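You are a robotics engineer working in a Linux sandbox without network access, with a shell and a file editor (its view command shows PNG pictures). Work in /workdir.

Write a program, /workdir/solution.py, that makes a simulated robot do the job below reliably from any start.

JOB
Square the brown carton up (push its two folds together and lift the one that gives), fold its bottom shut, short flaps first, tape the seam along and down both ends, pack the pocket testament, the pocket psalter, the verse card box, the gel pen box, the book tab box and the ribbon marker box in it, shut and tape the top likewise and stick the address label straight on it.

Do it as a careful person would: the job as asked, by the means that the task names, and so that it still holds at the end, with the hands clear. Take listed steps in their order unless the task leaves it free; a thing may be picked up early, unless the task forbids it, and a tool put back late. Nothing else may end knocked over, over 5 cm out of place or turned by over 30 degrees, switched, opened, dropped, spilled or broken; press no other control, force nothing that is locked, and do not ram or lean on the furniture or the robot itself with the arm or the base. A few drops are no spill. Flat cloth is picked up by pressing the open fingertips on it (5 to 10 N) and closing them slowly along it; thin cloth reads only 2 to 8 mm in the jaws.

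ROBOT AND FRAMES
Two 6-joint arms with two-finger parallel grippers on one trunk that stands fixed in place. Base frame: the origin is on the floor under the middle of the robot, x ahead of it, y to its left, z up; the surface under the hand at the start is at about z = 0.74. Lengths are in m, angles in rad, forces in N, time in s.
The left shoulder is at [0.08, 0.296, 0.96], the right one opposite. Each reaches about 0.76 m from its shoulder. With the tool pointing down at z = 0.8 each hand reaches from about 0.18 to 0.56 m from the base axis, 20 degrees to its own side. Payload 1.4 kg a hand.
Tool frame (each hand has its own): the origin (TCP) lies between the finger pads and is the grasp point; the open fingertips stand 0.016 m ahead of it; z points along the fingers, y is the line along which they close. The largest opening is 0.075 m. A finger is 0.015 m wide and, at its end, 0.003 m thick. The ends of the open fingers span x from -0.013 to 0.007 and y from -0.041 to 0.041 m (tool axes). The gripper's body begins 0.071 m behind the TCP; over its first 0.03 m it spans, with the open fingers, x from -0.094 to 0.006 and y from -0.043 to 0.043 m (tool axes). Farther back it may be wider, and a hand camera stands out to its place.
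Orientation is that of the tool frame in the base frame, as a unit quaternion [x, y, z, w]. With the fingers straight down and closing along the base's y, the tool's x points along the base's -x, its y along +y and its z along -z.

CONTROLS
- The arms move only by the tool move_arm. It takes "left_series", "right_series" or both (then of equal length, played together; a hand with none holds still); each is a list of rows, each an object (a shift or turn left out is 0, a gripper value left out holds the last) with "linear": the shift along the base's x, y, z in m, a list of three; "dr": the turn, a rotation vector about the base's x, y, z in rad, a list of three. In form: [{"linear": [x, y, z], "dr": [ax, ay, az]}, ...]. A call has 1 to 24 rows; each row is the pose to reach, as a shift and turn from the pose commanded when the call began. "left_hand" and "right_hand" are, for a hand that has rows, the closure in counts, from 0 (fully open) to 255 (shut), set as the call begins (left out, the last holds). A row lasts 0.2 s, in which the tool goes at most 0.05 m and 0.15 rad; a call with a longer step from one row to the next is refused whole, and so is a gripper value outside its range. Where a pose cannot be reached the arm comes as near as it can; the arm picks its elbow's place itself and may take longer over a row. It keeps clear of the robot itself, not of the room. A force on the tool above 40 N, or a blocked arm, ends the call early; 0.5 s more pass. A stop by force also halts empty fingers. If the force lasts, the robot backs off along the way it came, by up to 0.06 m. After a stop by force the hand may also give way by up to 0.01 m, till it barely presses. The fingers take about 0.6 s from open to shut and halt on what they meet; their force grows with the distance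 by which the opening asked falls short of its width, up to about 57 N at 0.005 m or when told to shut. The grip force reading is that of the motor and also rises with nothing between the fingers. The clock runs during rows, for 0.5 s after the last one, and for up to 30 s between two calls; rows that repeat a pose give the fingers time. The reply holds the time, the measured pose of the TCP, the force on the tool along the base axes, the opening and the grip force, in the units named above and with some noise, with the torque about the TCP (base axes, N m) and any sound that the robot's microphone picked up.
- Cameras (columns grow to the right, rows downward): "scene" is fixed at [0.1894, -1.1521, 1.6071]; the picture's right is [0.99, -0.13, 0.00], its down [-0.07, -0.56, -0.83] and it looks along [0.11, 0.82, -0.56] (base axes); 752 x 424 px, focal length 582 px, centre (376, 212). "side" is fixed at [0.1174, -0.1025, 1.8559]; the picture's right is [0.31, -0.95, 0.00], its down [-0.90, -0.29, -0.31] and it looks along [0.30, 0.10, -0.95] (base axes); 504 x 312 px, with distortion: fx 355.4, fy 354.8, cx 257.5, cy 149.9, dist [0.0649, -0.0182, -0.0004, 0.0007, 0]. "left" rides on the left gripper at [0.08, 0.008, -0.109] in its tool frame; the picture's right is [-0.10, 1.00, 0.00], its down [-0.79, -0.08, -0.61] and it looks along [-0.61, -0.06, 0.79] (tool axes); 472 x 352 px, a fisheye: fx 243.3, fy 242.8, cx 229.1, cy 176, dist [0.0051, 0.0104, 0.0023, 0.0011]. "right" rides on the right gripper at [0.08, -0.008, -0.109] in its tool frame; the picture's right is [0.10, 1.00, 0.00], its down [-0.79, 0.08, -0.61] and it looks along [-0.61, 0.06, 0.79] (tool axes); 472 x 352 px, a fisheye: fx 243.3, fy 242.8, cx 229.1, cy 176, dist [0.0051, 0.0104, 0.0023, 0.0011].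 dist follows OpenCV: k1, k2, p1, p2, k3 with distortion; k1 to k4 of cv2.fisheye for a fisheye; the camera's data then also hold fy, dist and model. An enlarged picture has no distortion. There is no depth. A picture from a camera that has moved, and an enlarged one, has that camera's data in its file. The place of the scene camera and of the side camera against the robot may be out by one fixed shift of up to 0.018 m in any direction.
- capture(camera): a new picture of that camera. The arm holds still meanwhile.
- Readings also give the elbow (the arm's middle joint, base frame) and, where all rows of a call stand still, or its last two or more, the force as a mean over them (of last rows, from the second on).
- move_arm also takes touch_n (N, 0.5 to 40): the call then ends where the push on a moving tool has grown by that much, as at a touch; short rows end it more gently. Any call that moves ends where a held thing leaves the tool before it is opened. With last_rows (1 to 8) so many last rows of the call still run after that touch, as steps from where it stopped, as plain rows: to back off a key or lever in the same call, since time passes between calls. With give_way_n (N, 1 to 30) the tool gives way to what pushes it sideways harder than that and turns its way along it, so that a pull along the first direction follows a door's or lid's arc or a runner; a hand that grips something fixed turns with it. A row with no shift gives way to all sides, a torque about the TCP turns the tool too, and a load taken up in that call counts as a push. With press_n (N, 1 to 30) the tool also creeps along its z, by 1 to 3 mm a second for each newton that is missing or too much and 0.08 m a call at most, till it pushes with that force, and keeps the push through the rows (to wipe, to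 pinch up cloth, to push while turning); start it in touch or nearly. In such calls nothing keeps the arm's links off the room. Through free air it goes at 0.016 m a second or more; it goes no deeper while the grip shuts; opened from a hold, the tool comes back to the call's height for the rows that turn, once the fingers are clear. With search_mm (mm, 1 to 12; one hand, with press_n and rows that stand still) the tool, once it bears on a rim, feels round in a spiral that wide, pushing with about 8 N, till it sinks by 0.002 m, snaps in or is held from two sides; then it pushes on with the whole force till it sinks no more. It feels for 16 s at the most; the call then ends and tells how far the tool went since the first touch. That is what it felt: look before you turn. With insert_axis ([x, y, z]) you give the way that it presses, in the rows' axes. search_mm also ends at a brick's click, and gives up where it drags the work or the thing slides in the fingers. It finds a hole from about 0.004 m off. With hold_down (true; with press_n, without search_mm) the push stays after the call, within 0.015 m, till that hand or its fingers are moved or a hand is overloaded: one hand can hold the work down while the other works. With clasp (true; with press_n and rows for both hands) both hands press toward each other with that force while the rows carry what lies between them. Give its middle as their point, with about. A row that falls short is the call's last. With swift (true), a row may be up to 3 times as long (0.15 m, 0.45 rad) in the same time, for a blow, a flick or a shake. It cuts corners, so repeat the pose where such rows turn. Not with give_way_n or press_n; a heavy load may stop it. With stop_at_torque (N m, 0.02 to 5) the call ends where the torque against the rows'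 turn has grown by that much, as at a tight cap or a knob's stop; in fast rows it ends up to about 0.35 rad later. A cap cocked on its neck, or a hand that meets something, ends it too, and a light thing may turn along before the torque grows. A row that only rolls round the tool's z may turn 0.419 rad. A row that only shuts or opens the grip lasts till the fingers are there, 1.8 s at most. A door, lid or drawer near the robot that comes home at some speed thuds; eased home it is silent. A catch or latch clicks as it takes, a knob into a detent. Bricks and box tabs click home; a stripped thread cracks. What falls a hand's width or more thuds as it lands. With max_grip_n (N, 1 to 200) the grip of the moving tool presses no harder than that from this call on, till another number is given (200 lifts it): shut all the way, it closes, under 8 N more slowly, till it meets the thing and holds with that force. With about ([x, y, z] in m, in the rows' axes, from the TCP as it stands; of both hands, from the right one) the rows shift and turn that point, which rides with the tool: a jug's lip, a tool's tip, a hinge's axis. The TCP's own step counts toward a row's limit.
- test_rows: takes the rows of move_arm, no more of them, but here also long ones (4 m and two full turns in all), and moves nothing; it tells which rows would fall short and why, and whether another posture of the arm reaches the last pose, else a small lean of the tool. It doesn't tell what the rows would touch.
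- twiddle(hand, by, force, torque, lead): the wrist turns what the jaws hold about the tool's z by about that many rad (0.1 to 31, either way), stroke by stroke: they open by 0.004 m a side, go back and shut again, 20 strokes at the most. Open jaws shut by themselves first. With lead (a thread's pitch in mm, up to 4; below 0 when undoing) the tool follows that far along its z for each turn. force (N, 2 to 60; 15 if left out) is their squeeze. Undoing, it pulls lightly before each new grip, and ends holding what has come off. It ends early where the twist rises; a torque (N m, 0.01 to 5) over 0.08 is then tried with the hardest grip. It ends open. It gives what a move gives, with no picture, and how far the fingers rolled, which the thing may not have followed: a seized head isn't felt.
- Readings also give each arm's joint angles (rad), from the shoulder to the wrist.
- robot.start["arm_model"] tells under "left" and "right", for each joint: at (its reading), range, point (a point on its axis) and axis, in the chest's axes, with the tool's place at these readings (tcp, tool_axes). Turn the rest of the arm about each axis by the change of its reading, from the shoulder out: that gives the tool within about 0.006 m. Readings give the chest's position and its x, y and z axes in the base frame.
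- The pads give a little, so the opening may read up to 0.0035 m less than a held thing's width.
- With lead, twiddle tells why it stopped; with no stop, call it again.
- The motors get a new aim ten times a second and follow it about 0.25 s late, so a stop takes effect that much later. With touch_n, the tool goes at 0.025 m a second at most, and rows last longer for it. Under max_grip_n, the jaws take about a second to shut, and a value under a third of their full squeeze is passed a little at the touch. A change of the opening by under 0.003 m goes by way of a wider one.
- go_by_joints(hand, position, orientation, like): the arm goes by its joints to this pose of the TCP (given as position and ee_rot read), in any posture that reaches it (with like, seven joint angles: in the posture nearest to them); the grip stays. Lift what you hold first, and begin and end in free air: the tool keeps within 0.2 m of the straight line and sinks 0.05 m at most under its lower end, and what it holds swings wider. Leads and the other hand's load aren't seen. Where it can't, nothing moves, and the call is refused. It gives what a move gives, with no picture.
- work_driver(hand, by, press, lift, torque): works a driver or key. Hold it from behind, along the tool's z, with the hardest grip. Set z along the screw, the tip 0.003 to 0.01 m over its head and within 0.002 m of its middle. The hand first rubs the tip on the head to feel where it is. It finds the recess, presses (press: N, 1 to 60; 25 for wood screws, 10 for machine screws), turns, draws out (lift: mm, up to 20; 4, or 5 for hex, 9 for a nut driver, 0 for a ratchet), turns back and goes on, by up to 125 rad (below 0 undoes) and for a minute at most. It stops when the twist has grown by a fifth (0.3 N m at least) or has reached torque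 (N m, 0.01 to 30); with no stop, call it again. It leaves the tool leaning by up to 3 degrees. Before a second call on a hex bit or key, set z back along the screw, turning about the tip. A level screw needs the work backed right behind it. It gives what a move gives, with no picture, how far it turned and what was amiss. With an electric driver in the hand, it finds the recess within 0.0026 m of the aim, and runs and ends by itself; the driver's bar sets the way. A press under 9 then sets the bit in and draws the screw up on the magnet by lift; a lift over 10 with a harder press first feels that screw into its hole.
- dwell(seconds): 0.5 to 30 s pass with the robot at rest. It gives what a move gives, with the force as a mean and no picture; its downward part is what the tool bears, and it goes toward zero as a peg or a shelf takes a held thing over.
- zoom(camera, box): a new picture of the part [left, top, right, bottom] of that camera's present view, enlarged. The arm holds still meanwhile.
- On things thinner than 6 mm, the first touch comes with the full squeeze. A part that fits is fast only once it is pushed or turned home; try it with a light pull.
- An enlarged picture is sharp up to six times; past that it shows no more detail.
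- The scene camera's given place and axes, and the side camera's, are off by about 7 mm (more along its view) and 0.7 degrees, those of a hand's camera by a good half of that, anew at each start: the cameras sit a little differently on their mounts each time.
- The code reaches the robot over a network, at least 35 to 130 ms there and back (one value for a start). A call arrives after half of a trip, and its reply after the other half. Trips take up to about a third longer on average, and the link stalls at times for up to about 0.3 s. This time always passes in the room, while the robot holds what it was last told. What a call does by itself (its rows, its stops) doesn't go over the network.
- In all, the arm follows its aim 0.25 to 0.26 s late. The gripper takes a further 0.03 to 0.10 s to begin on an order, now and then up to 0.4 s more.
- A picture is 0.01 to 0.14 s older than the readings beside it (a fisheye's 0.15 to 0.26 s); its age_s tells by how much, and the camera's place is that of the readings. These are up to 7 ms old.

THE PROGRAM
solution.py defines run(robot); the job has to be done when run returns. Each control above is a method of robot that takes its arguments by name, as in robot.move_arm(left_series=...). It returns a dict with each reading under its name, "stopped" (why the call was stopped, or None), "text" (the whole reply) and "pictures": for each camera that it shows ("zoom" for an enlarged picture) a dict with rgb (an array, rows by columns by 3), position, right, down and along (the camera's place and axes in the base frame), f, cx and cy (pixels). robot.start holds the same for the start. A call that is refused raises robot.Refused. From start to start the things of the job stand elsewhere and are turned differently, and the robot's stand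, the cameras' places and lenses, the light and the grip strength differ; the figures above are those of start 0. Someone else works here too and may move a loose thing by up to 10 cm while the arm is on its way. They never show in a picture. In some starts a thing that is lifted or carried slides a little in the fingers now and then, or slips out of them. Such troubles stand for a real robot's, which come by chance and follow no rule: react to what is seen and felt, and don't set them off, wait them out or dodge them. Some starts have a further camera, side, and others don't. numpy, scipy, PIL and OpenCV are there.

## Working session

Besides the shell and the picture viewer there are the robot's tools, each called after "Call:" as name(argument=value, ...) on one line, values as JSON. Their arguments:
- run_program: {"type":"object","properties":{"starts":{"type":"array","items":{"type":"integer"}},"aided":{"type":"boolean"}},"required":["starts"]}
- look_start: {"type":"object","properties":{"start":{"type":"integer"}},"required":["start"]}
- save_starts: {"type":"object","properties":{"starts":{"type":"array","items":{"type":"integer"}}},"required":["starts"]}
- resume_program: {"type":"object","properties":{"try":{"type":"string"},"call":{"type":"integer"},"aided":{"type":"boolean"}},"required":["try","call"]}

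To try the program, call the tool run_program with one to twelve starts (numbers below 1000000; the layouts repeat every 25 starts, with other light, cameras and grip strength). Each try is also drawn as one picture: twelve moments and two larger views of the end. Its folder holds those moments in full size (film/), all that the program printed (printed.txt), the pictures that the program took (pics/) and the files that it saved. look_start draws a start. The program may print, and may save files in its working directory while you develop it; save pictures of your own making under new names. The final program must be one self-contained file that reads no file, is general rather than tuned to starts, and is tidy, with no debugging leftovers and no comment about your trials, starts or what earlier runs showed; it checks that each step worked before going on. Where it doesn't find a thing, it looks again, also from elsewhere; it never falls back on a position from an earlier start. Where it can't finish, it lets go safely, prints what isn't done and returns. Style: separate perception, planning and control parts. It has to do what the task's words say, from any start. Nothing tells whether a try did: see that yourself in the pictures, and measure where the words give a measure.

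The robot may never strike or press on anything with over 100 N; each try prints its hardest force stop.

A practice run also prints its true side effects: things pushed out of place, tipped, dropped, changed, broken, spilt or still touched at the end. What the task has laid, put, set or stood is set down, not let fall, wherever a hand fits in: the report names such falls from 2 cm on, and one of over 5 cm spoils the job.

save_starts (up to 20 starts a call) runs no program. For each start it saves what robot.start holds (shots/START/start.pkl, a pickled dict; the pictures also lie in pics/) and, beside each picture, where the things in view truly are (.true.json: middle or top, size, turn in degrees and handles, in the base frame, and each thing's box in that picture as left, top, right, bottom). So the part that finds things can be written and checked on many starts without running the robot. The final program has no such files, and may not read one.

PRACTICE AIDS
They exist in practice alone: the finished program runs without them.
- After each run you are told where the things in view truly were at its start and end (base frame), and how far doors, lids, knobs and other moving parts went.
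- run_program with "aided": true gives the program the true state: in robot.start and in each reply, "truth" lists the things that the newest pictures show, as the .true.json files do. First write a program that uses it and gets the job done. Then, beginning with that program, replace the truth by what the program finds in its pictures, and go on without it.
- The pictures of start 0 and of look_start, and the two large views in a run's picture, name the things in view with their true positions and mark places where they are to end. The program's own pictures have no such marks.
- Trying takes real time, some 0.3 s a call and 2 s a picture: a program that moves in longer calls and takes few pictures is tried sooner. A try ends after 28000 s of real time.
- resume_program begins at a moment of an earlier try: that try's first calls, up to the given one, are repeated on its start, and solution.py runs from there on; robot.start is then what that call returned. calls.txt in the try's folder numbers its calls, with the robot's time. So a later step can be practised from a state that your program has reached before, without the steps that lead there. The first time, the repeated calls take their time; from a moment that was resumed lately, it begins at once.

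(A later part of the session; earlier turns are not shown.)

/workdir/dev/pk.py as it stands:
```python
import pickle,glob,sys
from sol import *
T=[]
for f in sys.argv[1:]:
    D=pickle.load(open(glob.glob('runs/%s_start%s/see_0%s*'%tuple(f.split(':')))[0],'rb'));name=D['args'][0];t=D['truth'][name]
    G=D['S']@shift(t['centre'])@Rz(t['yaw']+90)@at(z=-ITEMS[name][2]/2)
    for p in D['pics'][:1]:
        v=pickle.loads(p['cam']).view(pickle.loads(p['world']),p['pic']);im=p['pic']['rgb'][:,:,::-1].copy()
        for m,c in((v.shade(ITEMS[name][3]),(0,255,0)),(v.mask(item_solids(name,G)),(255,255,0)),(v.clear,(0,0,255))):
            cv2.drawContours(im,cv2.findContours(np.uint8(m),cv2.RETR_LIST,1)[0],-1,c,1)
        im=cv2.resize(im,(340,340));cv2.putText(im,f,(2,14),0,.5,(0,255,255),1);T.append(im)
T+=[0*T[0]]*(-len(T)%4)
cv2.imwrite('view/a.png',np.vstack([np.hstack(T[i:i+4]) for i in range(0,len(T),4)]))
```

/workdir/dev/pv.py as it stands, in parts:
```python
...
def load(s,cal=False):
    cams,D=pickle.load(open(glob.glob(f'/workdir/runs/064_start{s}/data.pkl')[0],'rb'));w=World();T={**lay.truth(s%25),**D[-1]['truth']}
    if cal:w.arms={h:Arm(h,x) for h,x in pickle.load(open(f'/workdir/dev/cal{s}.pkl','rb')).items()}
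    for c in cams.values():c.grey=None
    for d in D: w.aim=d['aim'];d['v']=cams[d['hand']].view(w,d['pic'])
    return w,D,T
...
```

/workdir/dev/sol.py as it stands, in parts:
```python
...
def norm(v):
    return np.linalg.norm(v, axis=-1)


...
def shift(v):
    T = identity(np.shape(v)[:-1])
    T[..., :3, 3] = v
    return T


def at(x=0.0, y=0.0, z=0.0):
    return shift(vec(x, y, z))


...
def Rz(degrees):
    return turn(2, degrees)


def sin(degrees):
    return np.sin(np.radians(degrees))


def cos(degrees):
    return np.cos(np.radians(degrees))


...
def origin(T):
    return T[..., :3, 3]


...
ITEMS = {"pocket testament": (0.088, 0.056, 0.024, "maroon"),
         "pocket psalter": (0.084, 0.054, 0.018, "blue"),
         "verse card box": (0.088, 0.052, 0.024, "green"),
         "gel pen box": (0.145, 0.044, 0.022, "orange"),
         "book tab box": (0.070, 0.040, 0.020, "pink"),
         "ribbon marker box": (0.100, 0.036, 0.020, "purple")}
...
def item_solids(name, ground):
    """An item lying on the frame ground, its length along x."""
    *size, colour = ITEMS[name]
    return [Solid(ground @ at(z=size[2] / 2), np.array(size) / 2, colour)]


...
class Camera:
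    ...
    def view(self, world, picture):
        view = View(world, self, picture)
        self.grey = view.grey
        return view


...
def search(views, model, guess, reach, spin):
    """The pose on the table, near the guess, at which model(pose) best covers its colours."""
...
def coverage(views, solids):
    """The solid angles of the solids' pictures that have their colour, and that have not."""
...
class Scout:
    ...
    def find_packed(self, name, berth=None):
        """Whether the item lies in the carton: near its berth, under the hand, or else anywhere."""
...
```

```bash
cd /workdir; cat src/60_control.py; cat src/56_plan_goods.py
```

```text
# ======================================================================================
# Control
# ======================================================================================

def shortfall(lines, last_row):
    """The line of a reply that tells of rows out of reach, unless a joint's limit only cut a small corner."""
    for line in lines:
        short = re.search(r"(\d+) \(.*at its end.*short by ([\d.]+) m", line)
        if "out of reach" in line and not (short and int(short[1]) < last_row and float(short[2]) < 0.015):
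            return line
    return None


class Control:
    """Plays moves on the robot and keeps the latest readings."""

    ROWS = 24
    LEAST_ROOM = -0.7       # the covering balls are this much more cautious than need be

    def __init__(self, robot, world):
        self.robot, self.world = robot, world
        self.reply = robot.start
        self.sounds = ""
        self.at_work = dict.fromkeys(HANDS, False)      # whether the latest move went close to things
        for hand in HANDS:
            world.aim[hand] = self.reading(hand)

    def reading(self, hand):
        return tool_reading(self.reply, hand)

    def tool(self, hand):
        """Where the tool truly is, as far as the readings tell."""
        return self.world.arms[hand].true(self.reading(hand))

    def width(self, hand):
        return self.reply[f"{hand}_gripper_width"]

    def wait(self, seconds):
        self.reply = self.robot.dwell(seconds=seconds)

    def zoom(self, hand, box):
        self.wait(0.5)      # pictures lag behind the readings
        return self.robot.zoom(camera=hand, box=box)["pictures"]["zoom"]

    def play(self, *moves, **options):
        """Play moves one after the other; a stop or a row that falls short is a setback.

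        A hand's moves are shifted to where it last felt the surface that it presses on; the shift
        fades when it leaves the surface.
        """
        trim = dict.fromkeys(HANDS, vec())
        for move in moves:
            trim.update({hand: trim[hand] / 2 for hand in move.paths if hand not in move.feel})
            self.follow(replace(move, paths={h: shift(trim[h]) @ poses for h, poses in move.paths.items()}), options)
            for hand, contact in move.feel.items():
                if contact:
                    off = place(self.tool(hand), [contact.point])[0] - contact.spot
                    require(abs(off @ contact.normal) < contact.slack, f"the {hand} hand has missed its contact")
                    trim[hand] = trim[hand] + (off - trim[hand]) @ contact.normal * contact.normal

    def follow(self, move, options):
        arms, aim = self.world.arms, self.world.aim
        spin = min(0.13, 0.04 + 3 * move.step)
        true = subdivide({hand: path(self.world.tool(hand), poses)
                          for hand, poses in move.paths.items()}, move.step, spin)
        rows = subdivide({hand: path(aim[hand], arms[hand].reading(poses[1:]))
                          for hand, poses in true.items()}, 0.048, 0.145)
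        rows = {hand: path(poses[1:], *[poses[-1]] * move.rest) for hand, poses in rows.items()}
        self.world.opening.update(move.opening)
        self.at_work.update(dict.fromkeys(move.paths, bool(move.touch or move.ignore)))
        closures = {f"{hand}_hand": int(round(255 * (1 - opening / FULL_OPENING)))
                    for hand, opening in move.opening.items()}
        for first in range(0, max(map(len, rows.values())), self.ROWS):
            batch = {hand: poses[first:first + self.ROWS] for hand, poses in rows.items()}
            self.send(batch, {**closures, **options})

    def send(self, rows, options):
        series = {}
        for hand, poses in rows.items():
            steps = zip(*difference(self.world.aim[hand], poses))
            series[f"{hand}_series"] = [{"linear": move.tolist(), "dr": spin.tolist()}
                                        for move, spin in steps]
        try:
            self.reply = self.robot.move_arm(**series, **options)
        except self.robot.Refused as refusal:
            raise Setback(refusal) from refusal
        lines = self.reply["text"].splitlines()
        self.sounds += "".join(line for line in lines if line.startswith("heard:"))
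        trouble = self.reply["stopped"] or shortfall(lines, min(len(np.unique(p, axis=0)) for p in rows.values()))
        for hand in HANDS if self.reply["stopped"] else rows:
            self.world.aim[hand] = self.reading(hand) if trouble else rows[hand][-1]
        if trouble:
            raise Setback(trouble)

    def grip(self, hand, force=200):
        """Shut the fingers with at most that force; gives the width of what they hold."""
        still = Move({hand: self.world.tool(hand)}, rest=5, opening={hand: 0.0})
        self.play(still, max_grip_n=force)
        self.world.opening[hand] = self.width(hand)
        return self.width(hand)

    def grasp(self, hand, force, width):
        """Grip a thing of that width; if it is missed, open again."""
        if abs(self.grip(hand, force) - width) > 0.006:
            self.release(hand, min(width + 0.03, FULL_OPENING))
            raise Setback("the fingers have missed")

    def release(self, hand, opening):
        self.world.load.pop(hand, None)
        self.play(Move({hand: self.world.tool(hand)}, rest=2, opening={hand: opening}), max_grip_n=200)

    def go(self, move):
        """Bring the hands to the poses of a move, one after the other, through free air."""
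        waiting = list(move.paths)
        while waiting:
            blocked = [hand for hand in waiting if not self.travel(hand, move.of(hand))]
            require(blocked != waiting, "a hand has no free way")
            waiting = blocked

    def travel(self, hand, move):
        """Take one hand to its pose, if there is a way."""
        goal, opening = path(move.paths[hand])[0], move.opening.get(hand, self.world.opening[hand])
        if opening < self.world.opening[hand] and Planner(self.world).clearance(hand, goal) < 0.012:
            self.play(Move({hand: self.world.tool(hand)}, rest=3, opening=move.opening))
        way = Planner(self.world).route(hand, goal, opening)
        if way is None:
            return False
        self.play(Move({hand: way}, 0.048, opening=move.opening))
        if norm(origin(self.reading(hand)) - origin(self.world.aim[hand])) > 0.01 and hand not in self.world.load:
            self.renew_aim(hand)
        return True

    def begin(self, plan):
        """Go to the start of a manoeuvre; gives its other moves."""
        require(plan.room > self.LEAST_ROOM, "there is no room for the hands")
        moves = dict(plan.moves)
        self.go(moves.pop("hover"))
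        return moves

    def stand_back(self, *hands):
        for hand in hands or HANDS:
            self.begin(plan_stand_back(self.world, hand))

    def withdraw(self):
        """After a setback, draw each hand that is near something back and up."""
        for hand in HANDS:
            tool = self.world.tool(hand)
            if self.at_work[hand] or Planner(self.world).clearance(hand, tool) < 0.03:
                back = tool @ at(z=0 if hand in self.world.load else -0.03)
                with suppress(Setback):
                    self.play(Move({hand: at(z=[0.01, 0.07]) @ back}, 0.015))
            self.renew_aim(hand)

    def renew_aim(self, hand):
        """Rows count from the commanded pose, which is not known after a stop; so command it outright."""
        aim = self.world.aim[hand]
        try:
            self.reply = self.robot.go_by_joints(
                hand=hand, position=origin(aim).tolist(), like=list(self.reply[f"{hand}_joint angles"]),
                orientation=Rotation.from_matrix(aim[:3, :3]).as_quat().tolist())
        except self.robot.Refused:
            self.world.aim[hand] = self.reading(hand)
# ======================================================================================
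# Planning: the goods and the label
# ======================================================================================

# The goods in the order of packing, each with the x of its pile at the carton's right end.
PILES = {"pocket testament": -0.030, "gel pen box": 0.036, "pocket psalter": -0.030,
         "ribbon marker box": 0.036, "verse card box": -0.030, "book tab box": 0.036}
PILE_Y = -0.052
FLOOR = 0.008                       # the carton's floor over the table
TIP_HEIGHT = 0.008                  # of the fingertips over the underside of what they hold


def pile_height(world, name):
    """How high the goods in the carton reach over its floor where that item is to lie."""
    spot = [(PILES[name], PILE_Y, 0)]
    tops = [berth[2, 3] + ITEMS[other][2] for other, berth in world.packed.items()
            if np.all(np.abs(place(inverse(berth), spot)[0, :2]) < np.array(ITEMS[other][:2]) / 2 + 0.015)]
    return max(tops, default=FLOOR) - FLOOR


def item_grip(name, pitch, roll):
    """The tool in the item's frame, leaning so that hand and camera fit into the carton."""
    along = max(0.012, ITEMS[name][0] / 2 - 0.035)
    return at(along, 0, TIP_HEIGHT) @ Rx(roll) @ Ry(-pitch) @ DOWN @ FROM_TIP


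def plan_pick(world, name, rounds=60):
    planner, opening = Planner(world), min(FULL_OPENING, ITEMS[name][1] + 0.022)
    work = dict(touch=("table", *world.items), ignore=(name,))

    def tuned(ground):
        def build(pitch, roll):
            tool = ground @ item_grip(name, pitch, roll)
            return {"hover": Move({"left": at(z=0.05) @ tool}, opening={"left": opening}),
                    "lower": Move({"left": tool}, 0.015, 1, **work)}

        return planner.tune(build, rounds, pitch=(35, 30, 40), roll=(0, -4, 4))

    return max((tuned(world.items[name] @ Rz(yaw)) for yaw in (0, 180)), key=lambda plan: plan.room)


def within_reach(world, name):
    return plan_pick(world, name).room > 0.3


def drag_goal(world, name):
    """The nearest place with a free way to it at which an item can be picked up, or None."""
    ground = world.items[name]
    for length in np.arange(0.03, 0.26, 0.025):
        for direction in range(0, 360, 20):
            way = length * vec(cos(direction), sin(direction))
            goal = shift(way) @ ground
            inward = way @ (vec(0.46, 0.28, TABLE) - origin(ground)) > 0
            if inward and plan_pick(replace(world, items={**world.items, name: goal}), name, 0).room > 0.9:
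                clearance = sliding_gaps(world, name, item_solids(name, np.eye(4)), ground, goal)
                if clearance.min() >= min(0.008, clearance[0] - 0.001):
                    return shift(way + 0.006 * unit(way)) @ ground
    return None


def next_item(world):
    """An item that can be picked up or drawn near, if possible one for the lower pile."""
    names = sorted((name for name in PILES if name in world.items),
                   key=lambda name: round(pile_height(world, name) / 0.022))
    return next((name for name in names if within_reach(world, name) or drag_goal(world, name) is not None),
                names[0])


def plan_drag(world, name, goal):
    """Hook the fingertips behind an item and draw it over the table."""
    ground, arm = world.items[name], world.arms["left"]
    way = origin(goal) - origin(ground)
    sides = [ground @ Rz(90 * k) @ at(ITEMS[name][k % 2] / 2) for k in range(4)]
    side = min(sides, key=lambda side: side[:3, 0] @ way)
    work = dict(touch=("table", *world.items), ignore=(name,))

    def build(pitch, yaw, roll):
        def fingers(pull, z, force):
            tool = (shift(pull * unit(way)) @ side @ at(0.014, 0, z) @ Rz(yaw) @ Ry(-pitch) @ DOWN @ Rz(roll)
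                    @ FROM_TIP)
            return {"left": arm.pressing(tool, vec(z=-force))}

        length = norm(way) + 0.008
        return {"hover": Move(fingers(0, 0.06, 0), opening={"left": 0.022 * max(cos(2 * roll), 0)}),
                "hook": Move(fingers(0, 0.008, 1), 0.01, 1, **work),
                "draw": Move(fingers(length, 0.008, 1.5), 0.01, 1, **work),
                "free": Move(fingers(length - 0.005, 0.06, 0), 0.015, **work)}

    return Planner(world).tune(build, 400, pitch=(30, 0, 66), yaw=(0, -60, 60), roll=(0, -110, 110))


def plan_stow(world, name, grip):
    """Lower the held item on its pile, the hand leaning away from the nearer long wall."""
    length, width = ITEMS[name][:2]
    pile_x = PILES[name]
    height = pile_height(world, name)
    floor = world.carton.ground @ at(z=FLOOR + height)
    nearest_end = length / 2 - HALF_LENGTH + 0.008
    inside = dict(touch=("carton", "table", "packed"))

    def build(y, lean, entry_x, entry_y, entry_lean):
        def tool(x, y, z, lean):
            return floor @ at(x, y, z + abs(sin(lean)) * width / 2) @ Ry(-lean) @ Rz(-90) @ grip

        lean *= np.sign(pile_x)
        rim = 2 * LONG_HINGE + FLAP - height
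        way = blend(tool(entry_x, y + entry_y, rim + 0.025, entry_lean), tool(pile_x, y, 0.03, lean),
                    np.linspace(0, 1, 9))
        return {"hover": Move({"left": way[0]}, **inside),
                "enter": Move({"left": way[1:]}, 0.02, **inside),
                "land": Move({"left": tool(pile_x, y, 0.002, lean)}, 0.007, 1, **inside),
                "free": Move({"left": way[::-1]}, 0.03, opening={"left": width + 0.007}, **inside)}

    plan = Planner(world).tune(build, y=(max(PILE_Y, nearest_end), nearest_end, -0.02), lean=(10, 0, 18),
                               entry_x=(pile_x / 3, -0.03, 0.03), entry_y=(0.005, 0, 0.04),
                               entry_lean=(5, -10, 25))
    return plan, at(pile_x, plan.values["y"], FLOOR + height) @ Rz(90)


def label_spot(world):
    """The middle of the long flap that is better to reach."""
    mouth = world.carton.mouth
    return mouth @ at(0.039 * np.sign(0.4 - mouth[0, 3]))


def label_grip(yaw, along=0.0, across=0.0, pitch=0.0):
    """The tool in the frame of the label, whose free end it pinches from above and below."""
    return at(along - 0.03, across) @ Rz(yaw) @ Ry(pitch - 90) @ Rz(-90) @ DOWN @ FROM_TIP


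def laying(spot, pinch, back, z):
    """The right hand, with the label sloping down from it to the spot; pinch: the arguments of label_grip."""
    yaw, along, across = pinch
    slope = spot @ at(0, along - 0.03 - np.asarray(back), z) @ Rx(-32 / cos(yaw)) @ Rz(90)
    return {"right": slope @ label_grip(yaw, 0.03, across)}


def plan_peel(world):
    """Pinch the label's free end and lift it off the feeder."""
    work = dict(touch=("feeder", "carton"))

    def build(pitch, yaw):
        def pinch(x, z):
            return {"right": world.feeder @ Rz(yaw) @ at(x, 0, z) @ Rz(-yaw) @ label_grip(yaw, pitch=pitch)}

        return {"hover": Move(pinch(-0.04, 0.04), opening={"right": 0.031}),
                "enter": Move(pinch([-0.04, 0], 0), 0.01, 2, **work),
                "peel": Move(pinch([0, 0.01, 0, 0], [0.02, 0.045, 0.08, 0.13]), 0.006, **work),
                "later": Move(laying(label_spot(world), (yaw, 0, 0), [0, 0.055], [0.09, 0.045]), **work)}

    planner = Planner(world)
    plans = (planner.tune(build, pitch=(30, 25, 48), yaw=(0, *yaws)) for yaws in ((-40, 0), (0, 40)))
    return max(plans, key=lambda plan: plan.room)


def on_label(world, spot, lean, forward, along, z, force):
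    """The left hand's parted fingertips across the label."""
    tool = spot @ at(0, along, z) @ Rz(forward) @ Rx(-lean) @ Rz(-90) @ DOWN @ FROM_TIP
    return {"left": world.arms["left"].pressing(tool, vec(z=-np.asarray(force)))}


def plan_label(world, pinch):
    """Lay the label along a long flap, far end first; the left hand pins that end."""
    spot, work = label_spot(world), dict(touch=("carton",))
    lay = partial(laying, spot, pinch)

    def build(lean, forward):
        press = partial(on_label, world, spot, lean, forward)
        return {"hover": Move({**lay(-0.015, 0.09), **press(0.13, 0.06, 0)}, opening={"left": 0.036}),
                "lay": Move(lay([-0.015, -0.005, 0], [0.045, 0.025, 0.005]), 0.007, 1, **work),
                "pin": Move(press(0.036, [0.03, 0.003], [0, 9]), 0.01, 1, **work),
                "open": Move(lay(0, 0.016), rest=3, opening={"right": 0.025}, **work),
                "out": Move(lay([0.045, 0.055, 0.075], [0.025, 0.045, 0.07]), 0.008, **work),
                "free": Move(press(0.036, [0.015, 0.06], 0), 0.015, **work)}

    return Planner(world).tune(build, lean=(45, 30, 60), forward=(0, -10, 30))


def plan_dab(world, label):
    """Press the label on all along its length."""
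    places = np.linspace(0.04, -0.04, 5)

    def build(lean, forward):
        press = partial(on_label, world, label @ Rz(-90), lean, forward)
        dabs = path(*(press(along, [0.018, 0.003, 0.003, 0.018], [0, 10, 10, 0])["left"] for along in places))
        return {"hover": Move(press(places[0], 0.05, 0), opening={"left": 0.036}),
                "dab": Move({"left": dabs}, 0.009, touch=("carton",)),
                "free": Move(press(places[-1], 0.06, 0), touch=("carton",))}

    return Planner(world).tune(build, lean=(45, 30, 60), forward=(0, -10, 30))
```

```bash
cd /workdir; ps aux | grep dry | head; ls runs/099_start449 | grep -i packed; ls runs/099_start4*/see_*packed* | wc -l; W=170 tools/lg 449 099 'step 7' 'step 13' | head -90
```

```text
agent    20570  0.0  0.1   5260  4124 ?        S    06:06   0:00 /bin/bash tools/dryall 2 11 16 18 22
agent    20609  0.0  0.0   3528  2412 ?        S    06:06   0:00 xargs -n1 -P2 sh -c OMP_NUM_THREADS=1 OPENBLAS_NUM_THREADS=1 python3 /workdir/dev/dry.py $0 2>&1 | tail -n 3
agent    20612  0.0  0.1   5260  4216 ?        S    06:06   0:00 sh -c OMP_NUM_THREADS=1 OPENBLAS_NUM_THREADS=1 python3 /workdir/dev/dry.py $0 2>&1 | tail -n 3 2
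agent    20613  0.0  0.1   5260  4236 ?        S    06:06   0:00 sh -c OMP_NUM_THREADS=1 OPENBLAS_NUM_THREADS=1 python3 /workdir/dev/dry.py $0 2>&1 | tail -n 3 11
agent    20745  0.0  0.0   4320  2620 ?        S    06:06   0:00 grep dry
see_0368_find_packed.pkl
see_0396_find_packed.pkl
see_0413_find_packed.pkl
see_0436_find_packed.pkl
see_0454_find_packed.pkl
see_0486_find_packed.pkl
see_0513_find_packed.pkl
see_0537_find_packed.pkl
73
== step 7 call 350 779s cpu 71 pack the goods
 plan pick .92 .1s pitch=35.1 roll=-1.55 
 plan pick -.32 .1s pitch=30 roll=4 hover:l.joint[0]=-.32[-32 10 48 52 -26 -120] lower:l.joint[0]=-.31[-32 21 51 38 -26 -120]
 *353 item 240,232,89 true -1,0,0 q 1.00 0s
 plan pick .92 .1s pitch=35 roll=-1.93 
 plan pick -.42 .1s pitch=30 roll=4 hover:l.joint[0]=-.42[-32 10 48 52 -26 -120] lower:l.joint[0]=-.41[-32 21 51 39 -26 -120]
 plan pick .96 .0s pitch=35 roll=-2.39 
 plan pick -.42 .1s pitch=30 roll=4 hover:l.joint[0]=-.42[-32 10 48 52 -26 -120] lower:l.joint[0]=-.41[-32 21 51 39 -26 -120]
 *356 sights True true -2,1,0 q .86 0s
 plan pick .95 .0s pitch=34.5 roll=-2.86 
 plan pick -.29 .2s pitch=30 roll=4 hover:l.joint[0]=-.29[-32 10 48 52 -26 -120] lower:l.joint[0]=-.27[-32 20 52 38 -26 -120]
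 #358 pick.lower l:e[-1 0 0] F[-2 -2 3] | c[.485,-.036,.792] y-87.0 t90
 #359 None l:e[0 0 1] F[0 0 -1] w=.0563 | c[.485,-.036,.792] y-87.0 t90
 plan stow .84 2.1s y=-.0552 lean=13.5 entry_x=-.00405 entry_y=.00294 entry_lean=1.91 free:l.work[0]=.84(finger/carton)
 #363 stow.enter l:e[0 2 0] F[1 0 1] | c[.485,-.036,.792] y-87.0 t90
 #364 stow.land l:e[1 1 1] F[-1 0 2] | c[.485,-.036,.792] y-87.0 t90
 #365 None l:e[1 1 1] F[-6 4 1] w=.0635 | c[.485,-.036,.792] y-87.0 t90
 #366 stow.free l:e[0 -2 -1] F[5 -4 0] | c[.485,-.036,.792] y-87.0 t90
 *368 packed True -28,-60,2 true 3,-4,2 q 0s
 *374 carton 411,-40,4 t3 w89 0/0/0/0 true 0,-3,0 t3 w89 1/-1/1/-0 q .73 1s
== step 8 call 374 823s cpu 75 pack the goods
 plan pick 1.87 .0s pitch=35 roll=0 
 plan pick 1.87 .0s pitch=35 roll=0 
 *377 item 477,241,90 true -2,-2,1 q .90 0s
 plan pick 1.73 .0s pitch=35 roll=0 
 plan pick 1.87 .0s pitch=35 roll=0 
 plan pick 1.73 .0s pitch=35 roll=0 
 plan pick 1.87 .0s pitch=35 roll=0 
 *380 sights False true -93,20,14 q .00 0s
pack the goods: the gel pen box is no longer where it was
 *390 carton 412,-35,3 t3 w88 0/-1/2/-6 true 1,2,0 t3 w89 1/-1/1/-0 q .73 1s
 *396 packed True -15,-60,34 true -171,-317,51 q 0s
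== step 9 call 396 856s cpu 76 pack the goods
 plan pick 1.96 .0s pitch=35 roll=0 
 *399 item 606,321,-11 true -2,-1,1 q .98 0s
 plan pick 1.96 .0s pitch=35 roll=0 
 plan pick 1.96 .0s pitch=35 roll=0 
 *402 sights True true -4,2,1 q .47 0s
 plan pick 1.96 .0s pitch=35 roll=0 
 #404 pick.lower l:e[4 0 5] F[0 0 3] | c[.485,-.036,.792] y-87.0 t90
 #405 None l:e[0 -1 0] F[0 -1 0] w=.0351 | c[.485,-.036,.792] y-87.0 t90
 plan stow -.34 2.1s y=-.0493 lean=6.72 entry_x=.0276 entry_y=0 entry_lean=2.68 land:l.work[0]=-.34(finger/packed)
 #408 stow.enter l:e[-1 1 2] F[1 0 2] | c[.485,-.036,.792] y-87.0 t90
 #409 stow.land l:e[-1 0 3] F[0 1 5] | c[.485,-.036,.792] y-87.0 t90
 #410 None l:e[-1 0 2] F[0 1 3] w=.0429 | c[.485,-.036,.792] y-87.0 t90
 #411 stow.free l:e[1 1 2] F[-7 7 -4] | c[.485,-.036,.792] y-87.0 t90
 *413 packed True 39,-48,-8 true 7,8,-8 q 0s
 *419 carton 412,-38,4 t3 w89 0/-1/5/-3 true 0,0,0 t3 w89 1/-1/1/-0 q .73 1s
== step 10 call 419 900s cpu 80 pack the goods
 plan pick 1.96 .0s pitch=35 roll=0 
 plan pick .98 .0s pitch=34.6 roll=.657 
 *422 item 410,302,-78 true -4,0,1 q 1.00 0s
 plan pick 1.96 .0s pitch=35 roll=0 
 plan pick 1.00 .0s pitch=34.2 roll=.706 
 plan pick 1.96 .0s pitch=35 roll=0 
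 plan pick 1.03 .0s pitch=33.9 roll=.418 
 *425 sights True true -2,4,1 q .90 0s
 plan pick 1.96 .0s pitch=35 roll=0 
 plan pick 1.00 .0s pitch=35 roll=0 
 #427 pick.lower l:e[-1 1 0] F[-2 -1 2] | c[.485,-.036,.792] y-87.0 t90
 #428 None l:e[0 1 0] F[1 0 0] w=.0397 | c[.485,-.036,.792] y-87.0 t90
 plan stow -.32 2.0s y=-.0621 lean=1.9 entry_x=.0156 entry_y=.00738 entry_lean=2.32 land:l.work[0]=-.32(finger/packed)
 #431 stow.enter l:e[-2 0 2] F[-4 6 2] | c[.485,-.036,.792] y-87.0 t90
 #432 stow.land l:e[-2 1 1] F[-2 1 3] | c[.485,-.036,.792] y-87.0 t90
 #433 None l:e[-1 1 1] F[0 0 2] w=.0467 | c[.485,-.037,.792] y-87.0 t90
 #434 stow.free l:e[0 1 2] F[-8 7 -5] | c[.485,-.037,.792] y-87.0 t90
 *436 packed False q 0s
pack the goods: the book tab box is not to be seen in the carton
 *448 carton 411,-35,3 t3 w85 0/-1/5/-3 true 0,4,0 t3 w89 1/-1/1/-2 q .71 1s
 *454 packed False q 0s
 ?469 overview 0,-1,0 0,2,0 -51,314,-90 q .00 .00 1s
 ?469 item 396,212,4 true -51,314,-90 q 1s
pack the goods: not to be seen: book tab box
 *480 carton 411,-38,4 t3 w87 0/-1/5/-3 true 0,0,0 t3 w89 1/-1/1/-2 q .71 1s
 *486 packed True 33,-60,0 true 0,6,0 q 0s
== step 11 call 486 998s cpu 85 pack the goods
 plan pick -.58 .2s pitch=30 roll=-4 hover:l.joint[0]=-.55[24 3 56 50 23 121] lower:l.joint[0]=-.58[24 15 59 34 23 121]
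 plan pick -.08 .2s pitch=31.3 roll=4 lower:l.free[0]=-.08(finger/stand)
 *489 item 217,345,89 true -3,0,0 q .88 0s
 plan pick -.67 .2s pitch=30 roll=-4 hover:l.joint[0]=-.64[25 2 56 50 23 122] lower:l.joint[0]=-.67[25 14 60 34 23 122]
 plan pick -.27 .2s pitch=31.3 roll=4 lower:l.free[0]=-.27(finger/stand)
 plan drag .73 2.8s pitch=52.5 yaw=-15.8 roll=-75.4 hover:l.free[0]=.73(finger/stand)
 #493 drag.hook l:e[-7 0 8] F[-1 -1 6] | c[.485,-.037,.792] y-87.0 t90
 #494 drag.draw l:e[-8 0 9] F[-3 0 5] | c[.485,-.037,.792] y-87.0 t90
 #495 drag.free l:e[0 0 -2] F[4 -1 -3] | c[.485,-.037,.792] y-87.0 t90
 *498 item 255,344,90 true -3,-1,1 q 1.00 0s
 plan pick .23 .2s pitch=30 roll=-3.75 hover:l.joint[0]=.26[20 8 49 48 24 117] lower:l.joint[0]=.23[20 19 53 34 24 117]
 plan pick 1.42 .0s pitch=35 roll=0 
 plan pick .25 .2s pitch=30 roll=-4 hover:l.joint[0]=.27[20 8 49 49 24 116] lower:l.joint[0]=.25[20 19 52 35 24 117]
 plan pick 1.42 .0s pitch=35 roll=0 
```

```bash
cd /workdir; tools/py dev/pk.py 099:449:368 099:449:396 099:449:413 099:449:436 099:449:454 099:449:486 099:449:513 099:449:537; cat src/40_perception.py; sed -n 1,187p src/30_things.py | grep -n -A14 '^ITEMS'
```

```text
# ======================================================================================
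# Perception
# ======================================================================================

def tool_reading(reply, hand):
    T = shift(reply[f"{hand}_position"])
    T[:3, :3] = Rotation.from_quat(reply[f"{hand}_ee_rot"]).as_matrix()
    return T


def camera_reading(picture):
    T = shift(picture["position"])
    axes = np.column_stack([picture["right"], picture["down"], picture["along"]])
    T[:3, :3] = Rotation.from_matrix(axes).as_matrix()
    return T


class Camera:
    """A hand's camera. Only its enlarged pictures are used, since they have no distortion."""

    def __init__(self, start, hand):
        picture = start["pictures"][hand]
        self.hand = hand
        self.mount = inverse(tool_reading(start, hand)) @ camera_reading(picture)
        self.focal, self.centre = picture["f"], np.array([picture["cx"], picture["cy"]])
        self.size = np.array(picture["rgb"].shape[1::-1])
        self.grey = None

    def box(self, world, target, radius):
        """The part of the fisheye's view that shows a ball round the target."""
        x, y, z = spot = place(inverse(world.tool(self.hand) @ self.mount), [target])[0]
        middle = self.centre + self.focal * np.arctan2(np.hypot(x, y), z) * unit(spot[:2])
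        middle = np.clip(middle, 20, self.size - 20)
        half = self.focal * np.arctan2(radius, norm(spot))
        return np.clip([middle - half, middle + half], 0, self.size).astype(int).ravel().tolist()

    def view(self, world, picture):
        view = View(world, self, picture)
        self.grey = view.grey
        return view


def grey_of(chroma, light, guess):
    """The colour cast: the chroma of the table, which is bluer than all the card and wood."""
    samples = chroma[light > np.median(light)][::7]
    if guess is None:
        warmth = samples.sum(1)
        guess = np.median(samples[warmth < np.percentile(warmth, 40)], 0)
    for reach in (0.15, 0.1, 0.07, 0.05):
        near = samples[norm(samples - guess) < reach]
        guess = near.mean(0) if len(near) > 200 else guess
    return guess


# Hue (degrees) and saturation ranges in the plane of log(red / green) and log(green / blue).
COLOURS = {"card": (47, 75, 0.2, 3.0), "tape": (50, 75, 0.55, 3.0), "red": (-12, 22, 0.4, 3.0),
           "orange": (46, 66, 0.6, 3.0), "maroon": (-19, 12, 0.4, 3.0), "pink": (-46, -19, 0.22, 0.8),
           "purple": (-90, -52, 0.26, 3.0), "blue": (-135, -95, 0.3, 3.0), "green": (120, 180, 0.25, 3.0)}


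class View:
    """A picture: from where it was taken, its colours, and where the robot hides things in it."""

    def __init__(self, world, camera, picture):
        arm = world.arms[camera.hand]
        self.hand, self.mount = camera.hand, camera.mount
        self.q = arm.solve(camera_reading(picture) @ inverse(camera.mount))[0]
        self.sag = arm.sag(self.q)
        self.pose = self.pose_on(arm)
        self.focal, self.centre = picture["f"], np.array([picture["cx"], picture["cy"]]) - 0.5
        self.rgb = cv2.GaussianBlur(picture["rgb"].astype(np.float32), (0, 0), 0.8)
        chroma, light = -np.diff(np.log(self.rgb + 4), axis=-1), self.rgb.mean(-1)
        self.grey = grey_of(chroma, light, camera.grey)
        self.chroma = chroma - self.grey
        self.rgb *= np.exp(np.cumsum(np.r_[0, self.grey])).astype(np.float32)
        self.light = light / np.median(light[(norm(self.chroma) < 0.1) & (light > np.median(light))])
        self.clear = 1 - self.robot_mask(world)
        self.shades = {}

    def pose_on(self, arm):
        return arm.tool(self.q, self.sag) @ self.mount @ arm.camera_twist

    def project(self, points, pose=None):
        local = place(inverse(self.pose if pose is None else pose), points)
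        return self.centre + self.focal * local[..., :2] / np.maximum(local[..., 2:], 0.01)

    def blank(self):
        return np.zeros(self.rgb.shape[:2], np.float32)

    def mask(self, solids):
        mask = self.blank()
        for solid in solids:
            hull = cv2.convexHull(np.int32(16 * self.project(corners_of(solid))))
            cv2.fillConvexPoly(mask, hull, 1.0, shift=4)
        return mask

    def disregard(self, solids):
        """Leave out of all fits what these solids cover."""
        near = [s for s in solids if place(inverse(self.pose), corners_of(s))[:, 2].min() > 0.02]
        self.clear = self.clear * (1 - self.mask([s._replace(half=s.half + 0.008) for s in near]))
        return self

    def robot_mask(self, world):
        rows, columns = np.indices(self.rgb.shape[:2])
        rays = vec(columns - self.centre[0], rows - self.centre[1], self.focal) @ self.pose[:3, :3].T
        rim = corners_of(STAND[0])[-1] - origin(self.pose)
        mask = np.float32(rays[..., 0] * rim[2] > rays[..., 2] * rim[0])
        for hand, arm in world.arms.items():
            own = hand == self.hand
            q = self.q if own else arm.solve(world.aim[hand])[0]
            balls = arm.balls(q + arm.sag(q), world.opening[hand])
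            radii = BALL_RADIUS + (0.004 if own else 0.01)
            ahead = place(inverse(self.pose), balls)[:, 2] > radii + 0.015
            for link, finger in set(zip(BALL_LINK[ahead], BALL_FINGER[ahead])):
                part = ahead & (BALL_LINK == link) & (BALL_FINGER == finger)
                skin = balls[part, None] + radii[part, None, None] * unit(UNIT_DRUM[::3] * (1, 1, 0.4))
                cv2.fillConvexPoly(mask, cv2.convexHull(np.int32(self.project(skin.reshape(-1, 3)))), 1.0)
        return mask

    def shade(self, colour):
        """1 where the picture has that colour, else 0."""
        if colour not in self.shades:
            self.shades[colour] = np.float32(self.coloured(colour))
        return self.shades[colour]

    def coloured(self, colour):
        saturation = norm(self.chroma)
        if colour == "white":
            paper = np.uint8((saturation < 0.15) & (self.light > 0.75))
            return cv2.morphologyEx(paper, cv2.MORPH_CLOSE, np.ones((7, 7)))
        if colour == "slate":
            return (saturation < 0.25) & (self.light < 0.6)
        first, last, least, most = COLOURS[colour]
        hue = np.degrees(np.arctan2(self.chroma[..., 1], self.chroma[..., 0]))
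        beyond = np.abs((hue - (first + last) / 2 + 180) % 360 - 180) - (last - first) / 2
        strong = (beyond < 0) & (saturation > least) & (saturation < most)
        tinged = (beyond < 18) & (saturation > 0.12)
        return cover_print(strong, tinged) if any(colour in item for item in ITEMS.values()) else strong


def cover_print(strong, tinged):
    """The patches of strong colour, with their thin pale margins and the print that these enclose."""
    broad = cv2.dilate(cv2.erode(np.uint8(tinged & ~strong), np.ones((7, 7))), np.ones((13, 13)))
    patches = cv2.connectedComponents(np.uint8(strong | (tinged & (broad == 0))))[1]
    found = np.uint8(np.isin(patches, patches[strong]))
    for patch in cv2.findContours(found, cv2.RETR_EXTERNAL, cv2.CHAIN_APPROX_SIMPLE)[0]:
        cv2.fillConvexPoly(found, cv2.convexHull(patch), 1)
    return found


def sample(image, pixels):
    """An image's values at pixels (rows x columns x 2); 0 outside it."""
    return cv2.remap(image, np.float32(np.clip(pixels, -9, 9999)), None, cv2.INTER_LINEAR)
28:ITEMS = {"pocket testament": (0.088, 0.056, 0.024, "maroon"),
29-         "pocket psalter": (0.084, 0.054, 0.018, "blue"),
30-         "verse card box": (0.088, 0.052, 0.024, "green"),
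31-         "gel pen box": (0.145, 0.044, 0.022, "orange"),
32-         "book tab box": (0.070, 0.040, 0.020, "pink"),
33-         "ribbon marker box": (0.100, 0.036, 0.020, "purple")}
34-
35-
36-@dataclass(frozen=True)
37-class Carton:
38-    """The carton's state.
39-
40-    ground: the frame on the table under the middle of its lowest wall or end, y along its length.
41-    tumbles: quarter turns about y from lying with its bottom toward the robot.
42-    wall: the angle of the short walls, 90 when squared.
```

View /workdir/view/a.png

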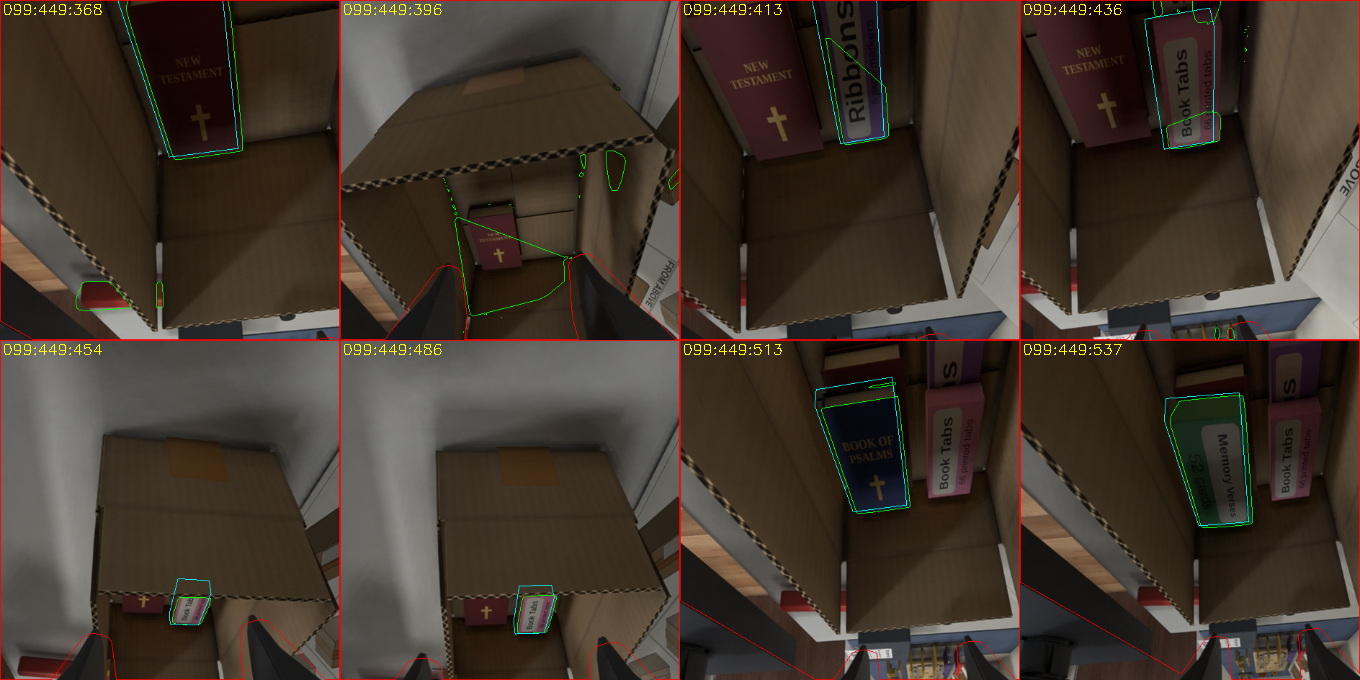

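```bash
cd /workdir; cat > dev/pk2.py <<'E'
import pickle,glob,sys,collections
from sol import *
R=collections.defaultdict(list);FP=collections.defaultdict(list)
KS=(0,.12,.24,.36)
for f in sorted(glob.glob('runs/09[49]_start*/see_*find_packed.pkl')):
    D=pickle.load(open(f,'rb'));name=D['args'][0]
    if name not in D['truth'] or len(D['args'])<2: continue
    t=D['truth'][name]
    G=D['S']@shift(t['centre'])@Rz(t['yaw']+90)@at(z=-ITEMS[name][2]/2)
    p=D['pics'][0];w=pickle.loads(p['world'])
    if norm(origin(G)-origin(w.carton.ground))>.13: continue
    v=pickle.loads(p['cam']).view(w,p['pic']);c0=v.chroma;row=[];fp=[]
    for k in KS:
        v.chroma=c0-k*np.array([cos(58),sin(58)]);v.shades={}
        r,wr=coverage([v],item_solids(name,G));row.append(r/(r+wr+1e-9))
        if 'gel pen box' not in w.packed and name!='gel pen box':
            m=partial(item_solids,'gel pen box');P=search([v],m,w.carton.ground@at(.036,-.04,.008)@Rz(90),.04,30)
            r,wr=coverage([v],m(P));fp.append(r/(r+wr+1e-9))
    R[name].append(row)
    if fp:FP['fp'].append(fp)
for n,r in {**R,**FP}.items():
    r=np.array(r);print(n,len(r),'min',r.min(0).round(2),'p10',np.percentile(r,10,axis=0).round(2),'med',np.median(r,0).round(2),'max',r.max(0).round(2))
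E
tools/py dev/pk2.py; cat /tmp/dry.txt
```

```text
pocket testament 21 min [0.92 0.93 0.61 0.63] p10 [0.95 0.96 0.83 0.76] med [0.99 0.99 0.89 0.85] max [1. 1. 1. 1.]
gel pen box 20 min [0.83 0.47 0.28 0.16] p10 [0.98 0.61 0.34 0.21] med [1.   1.   0.46 0.37] max [1.   1.   0.86 0.47]
pocket psalter 21 min [0.73 0.83 0.84 0.86] p10 [0.79 0.84 0.93 0.94] med [0.85 0.92 0.95 0.96] max [0.98 0.99 1.   1.  ]
ribbon marker box 21 min [0.26 0.82 0.92 0.92] p10 [0.37 0.91 0.93 0.94] med [0.49 0.97 0.98 0.99] max [1. 1. 1. 1.]
verse card box 21 min [0.79 0.9  0.9  0.9 ] p10 [0.81 0.93 0.94 0.94] med [0.89 0.97 0.97 0.97] max [0.97 1.   1.   1.  ]
book tab box 21 min [0.19 0.77 0.65 0.29] p10 [0.53 0.81 0.85 0.33] med [0.67 0.92 0.95 0.69] max [0.98 0.99 1.   1.  ]
fp 24 min [0.08 0.04 0.   0.  ] p10 [0.21 0.07 0.   0.  ] med [0.42 0.14 0.03 0.  ] max [1.   0.38 0.15 0.06]
```

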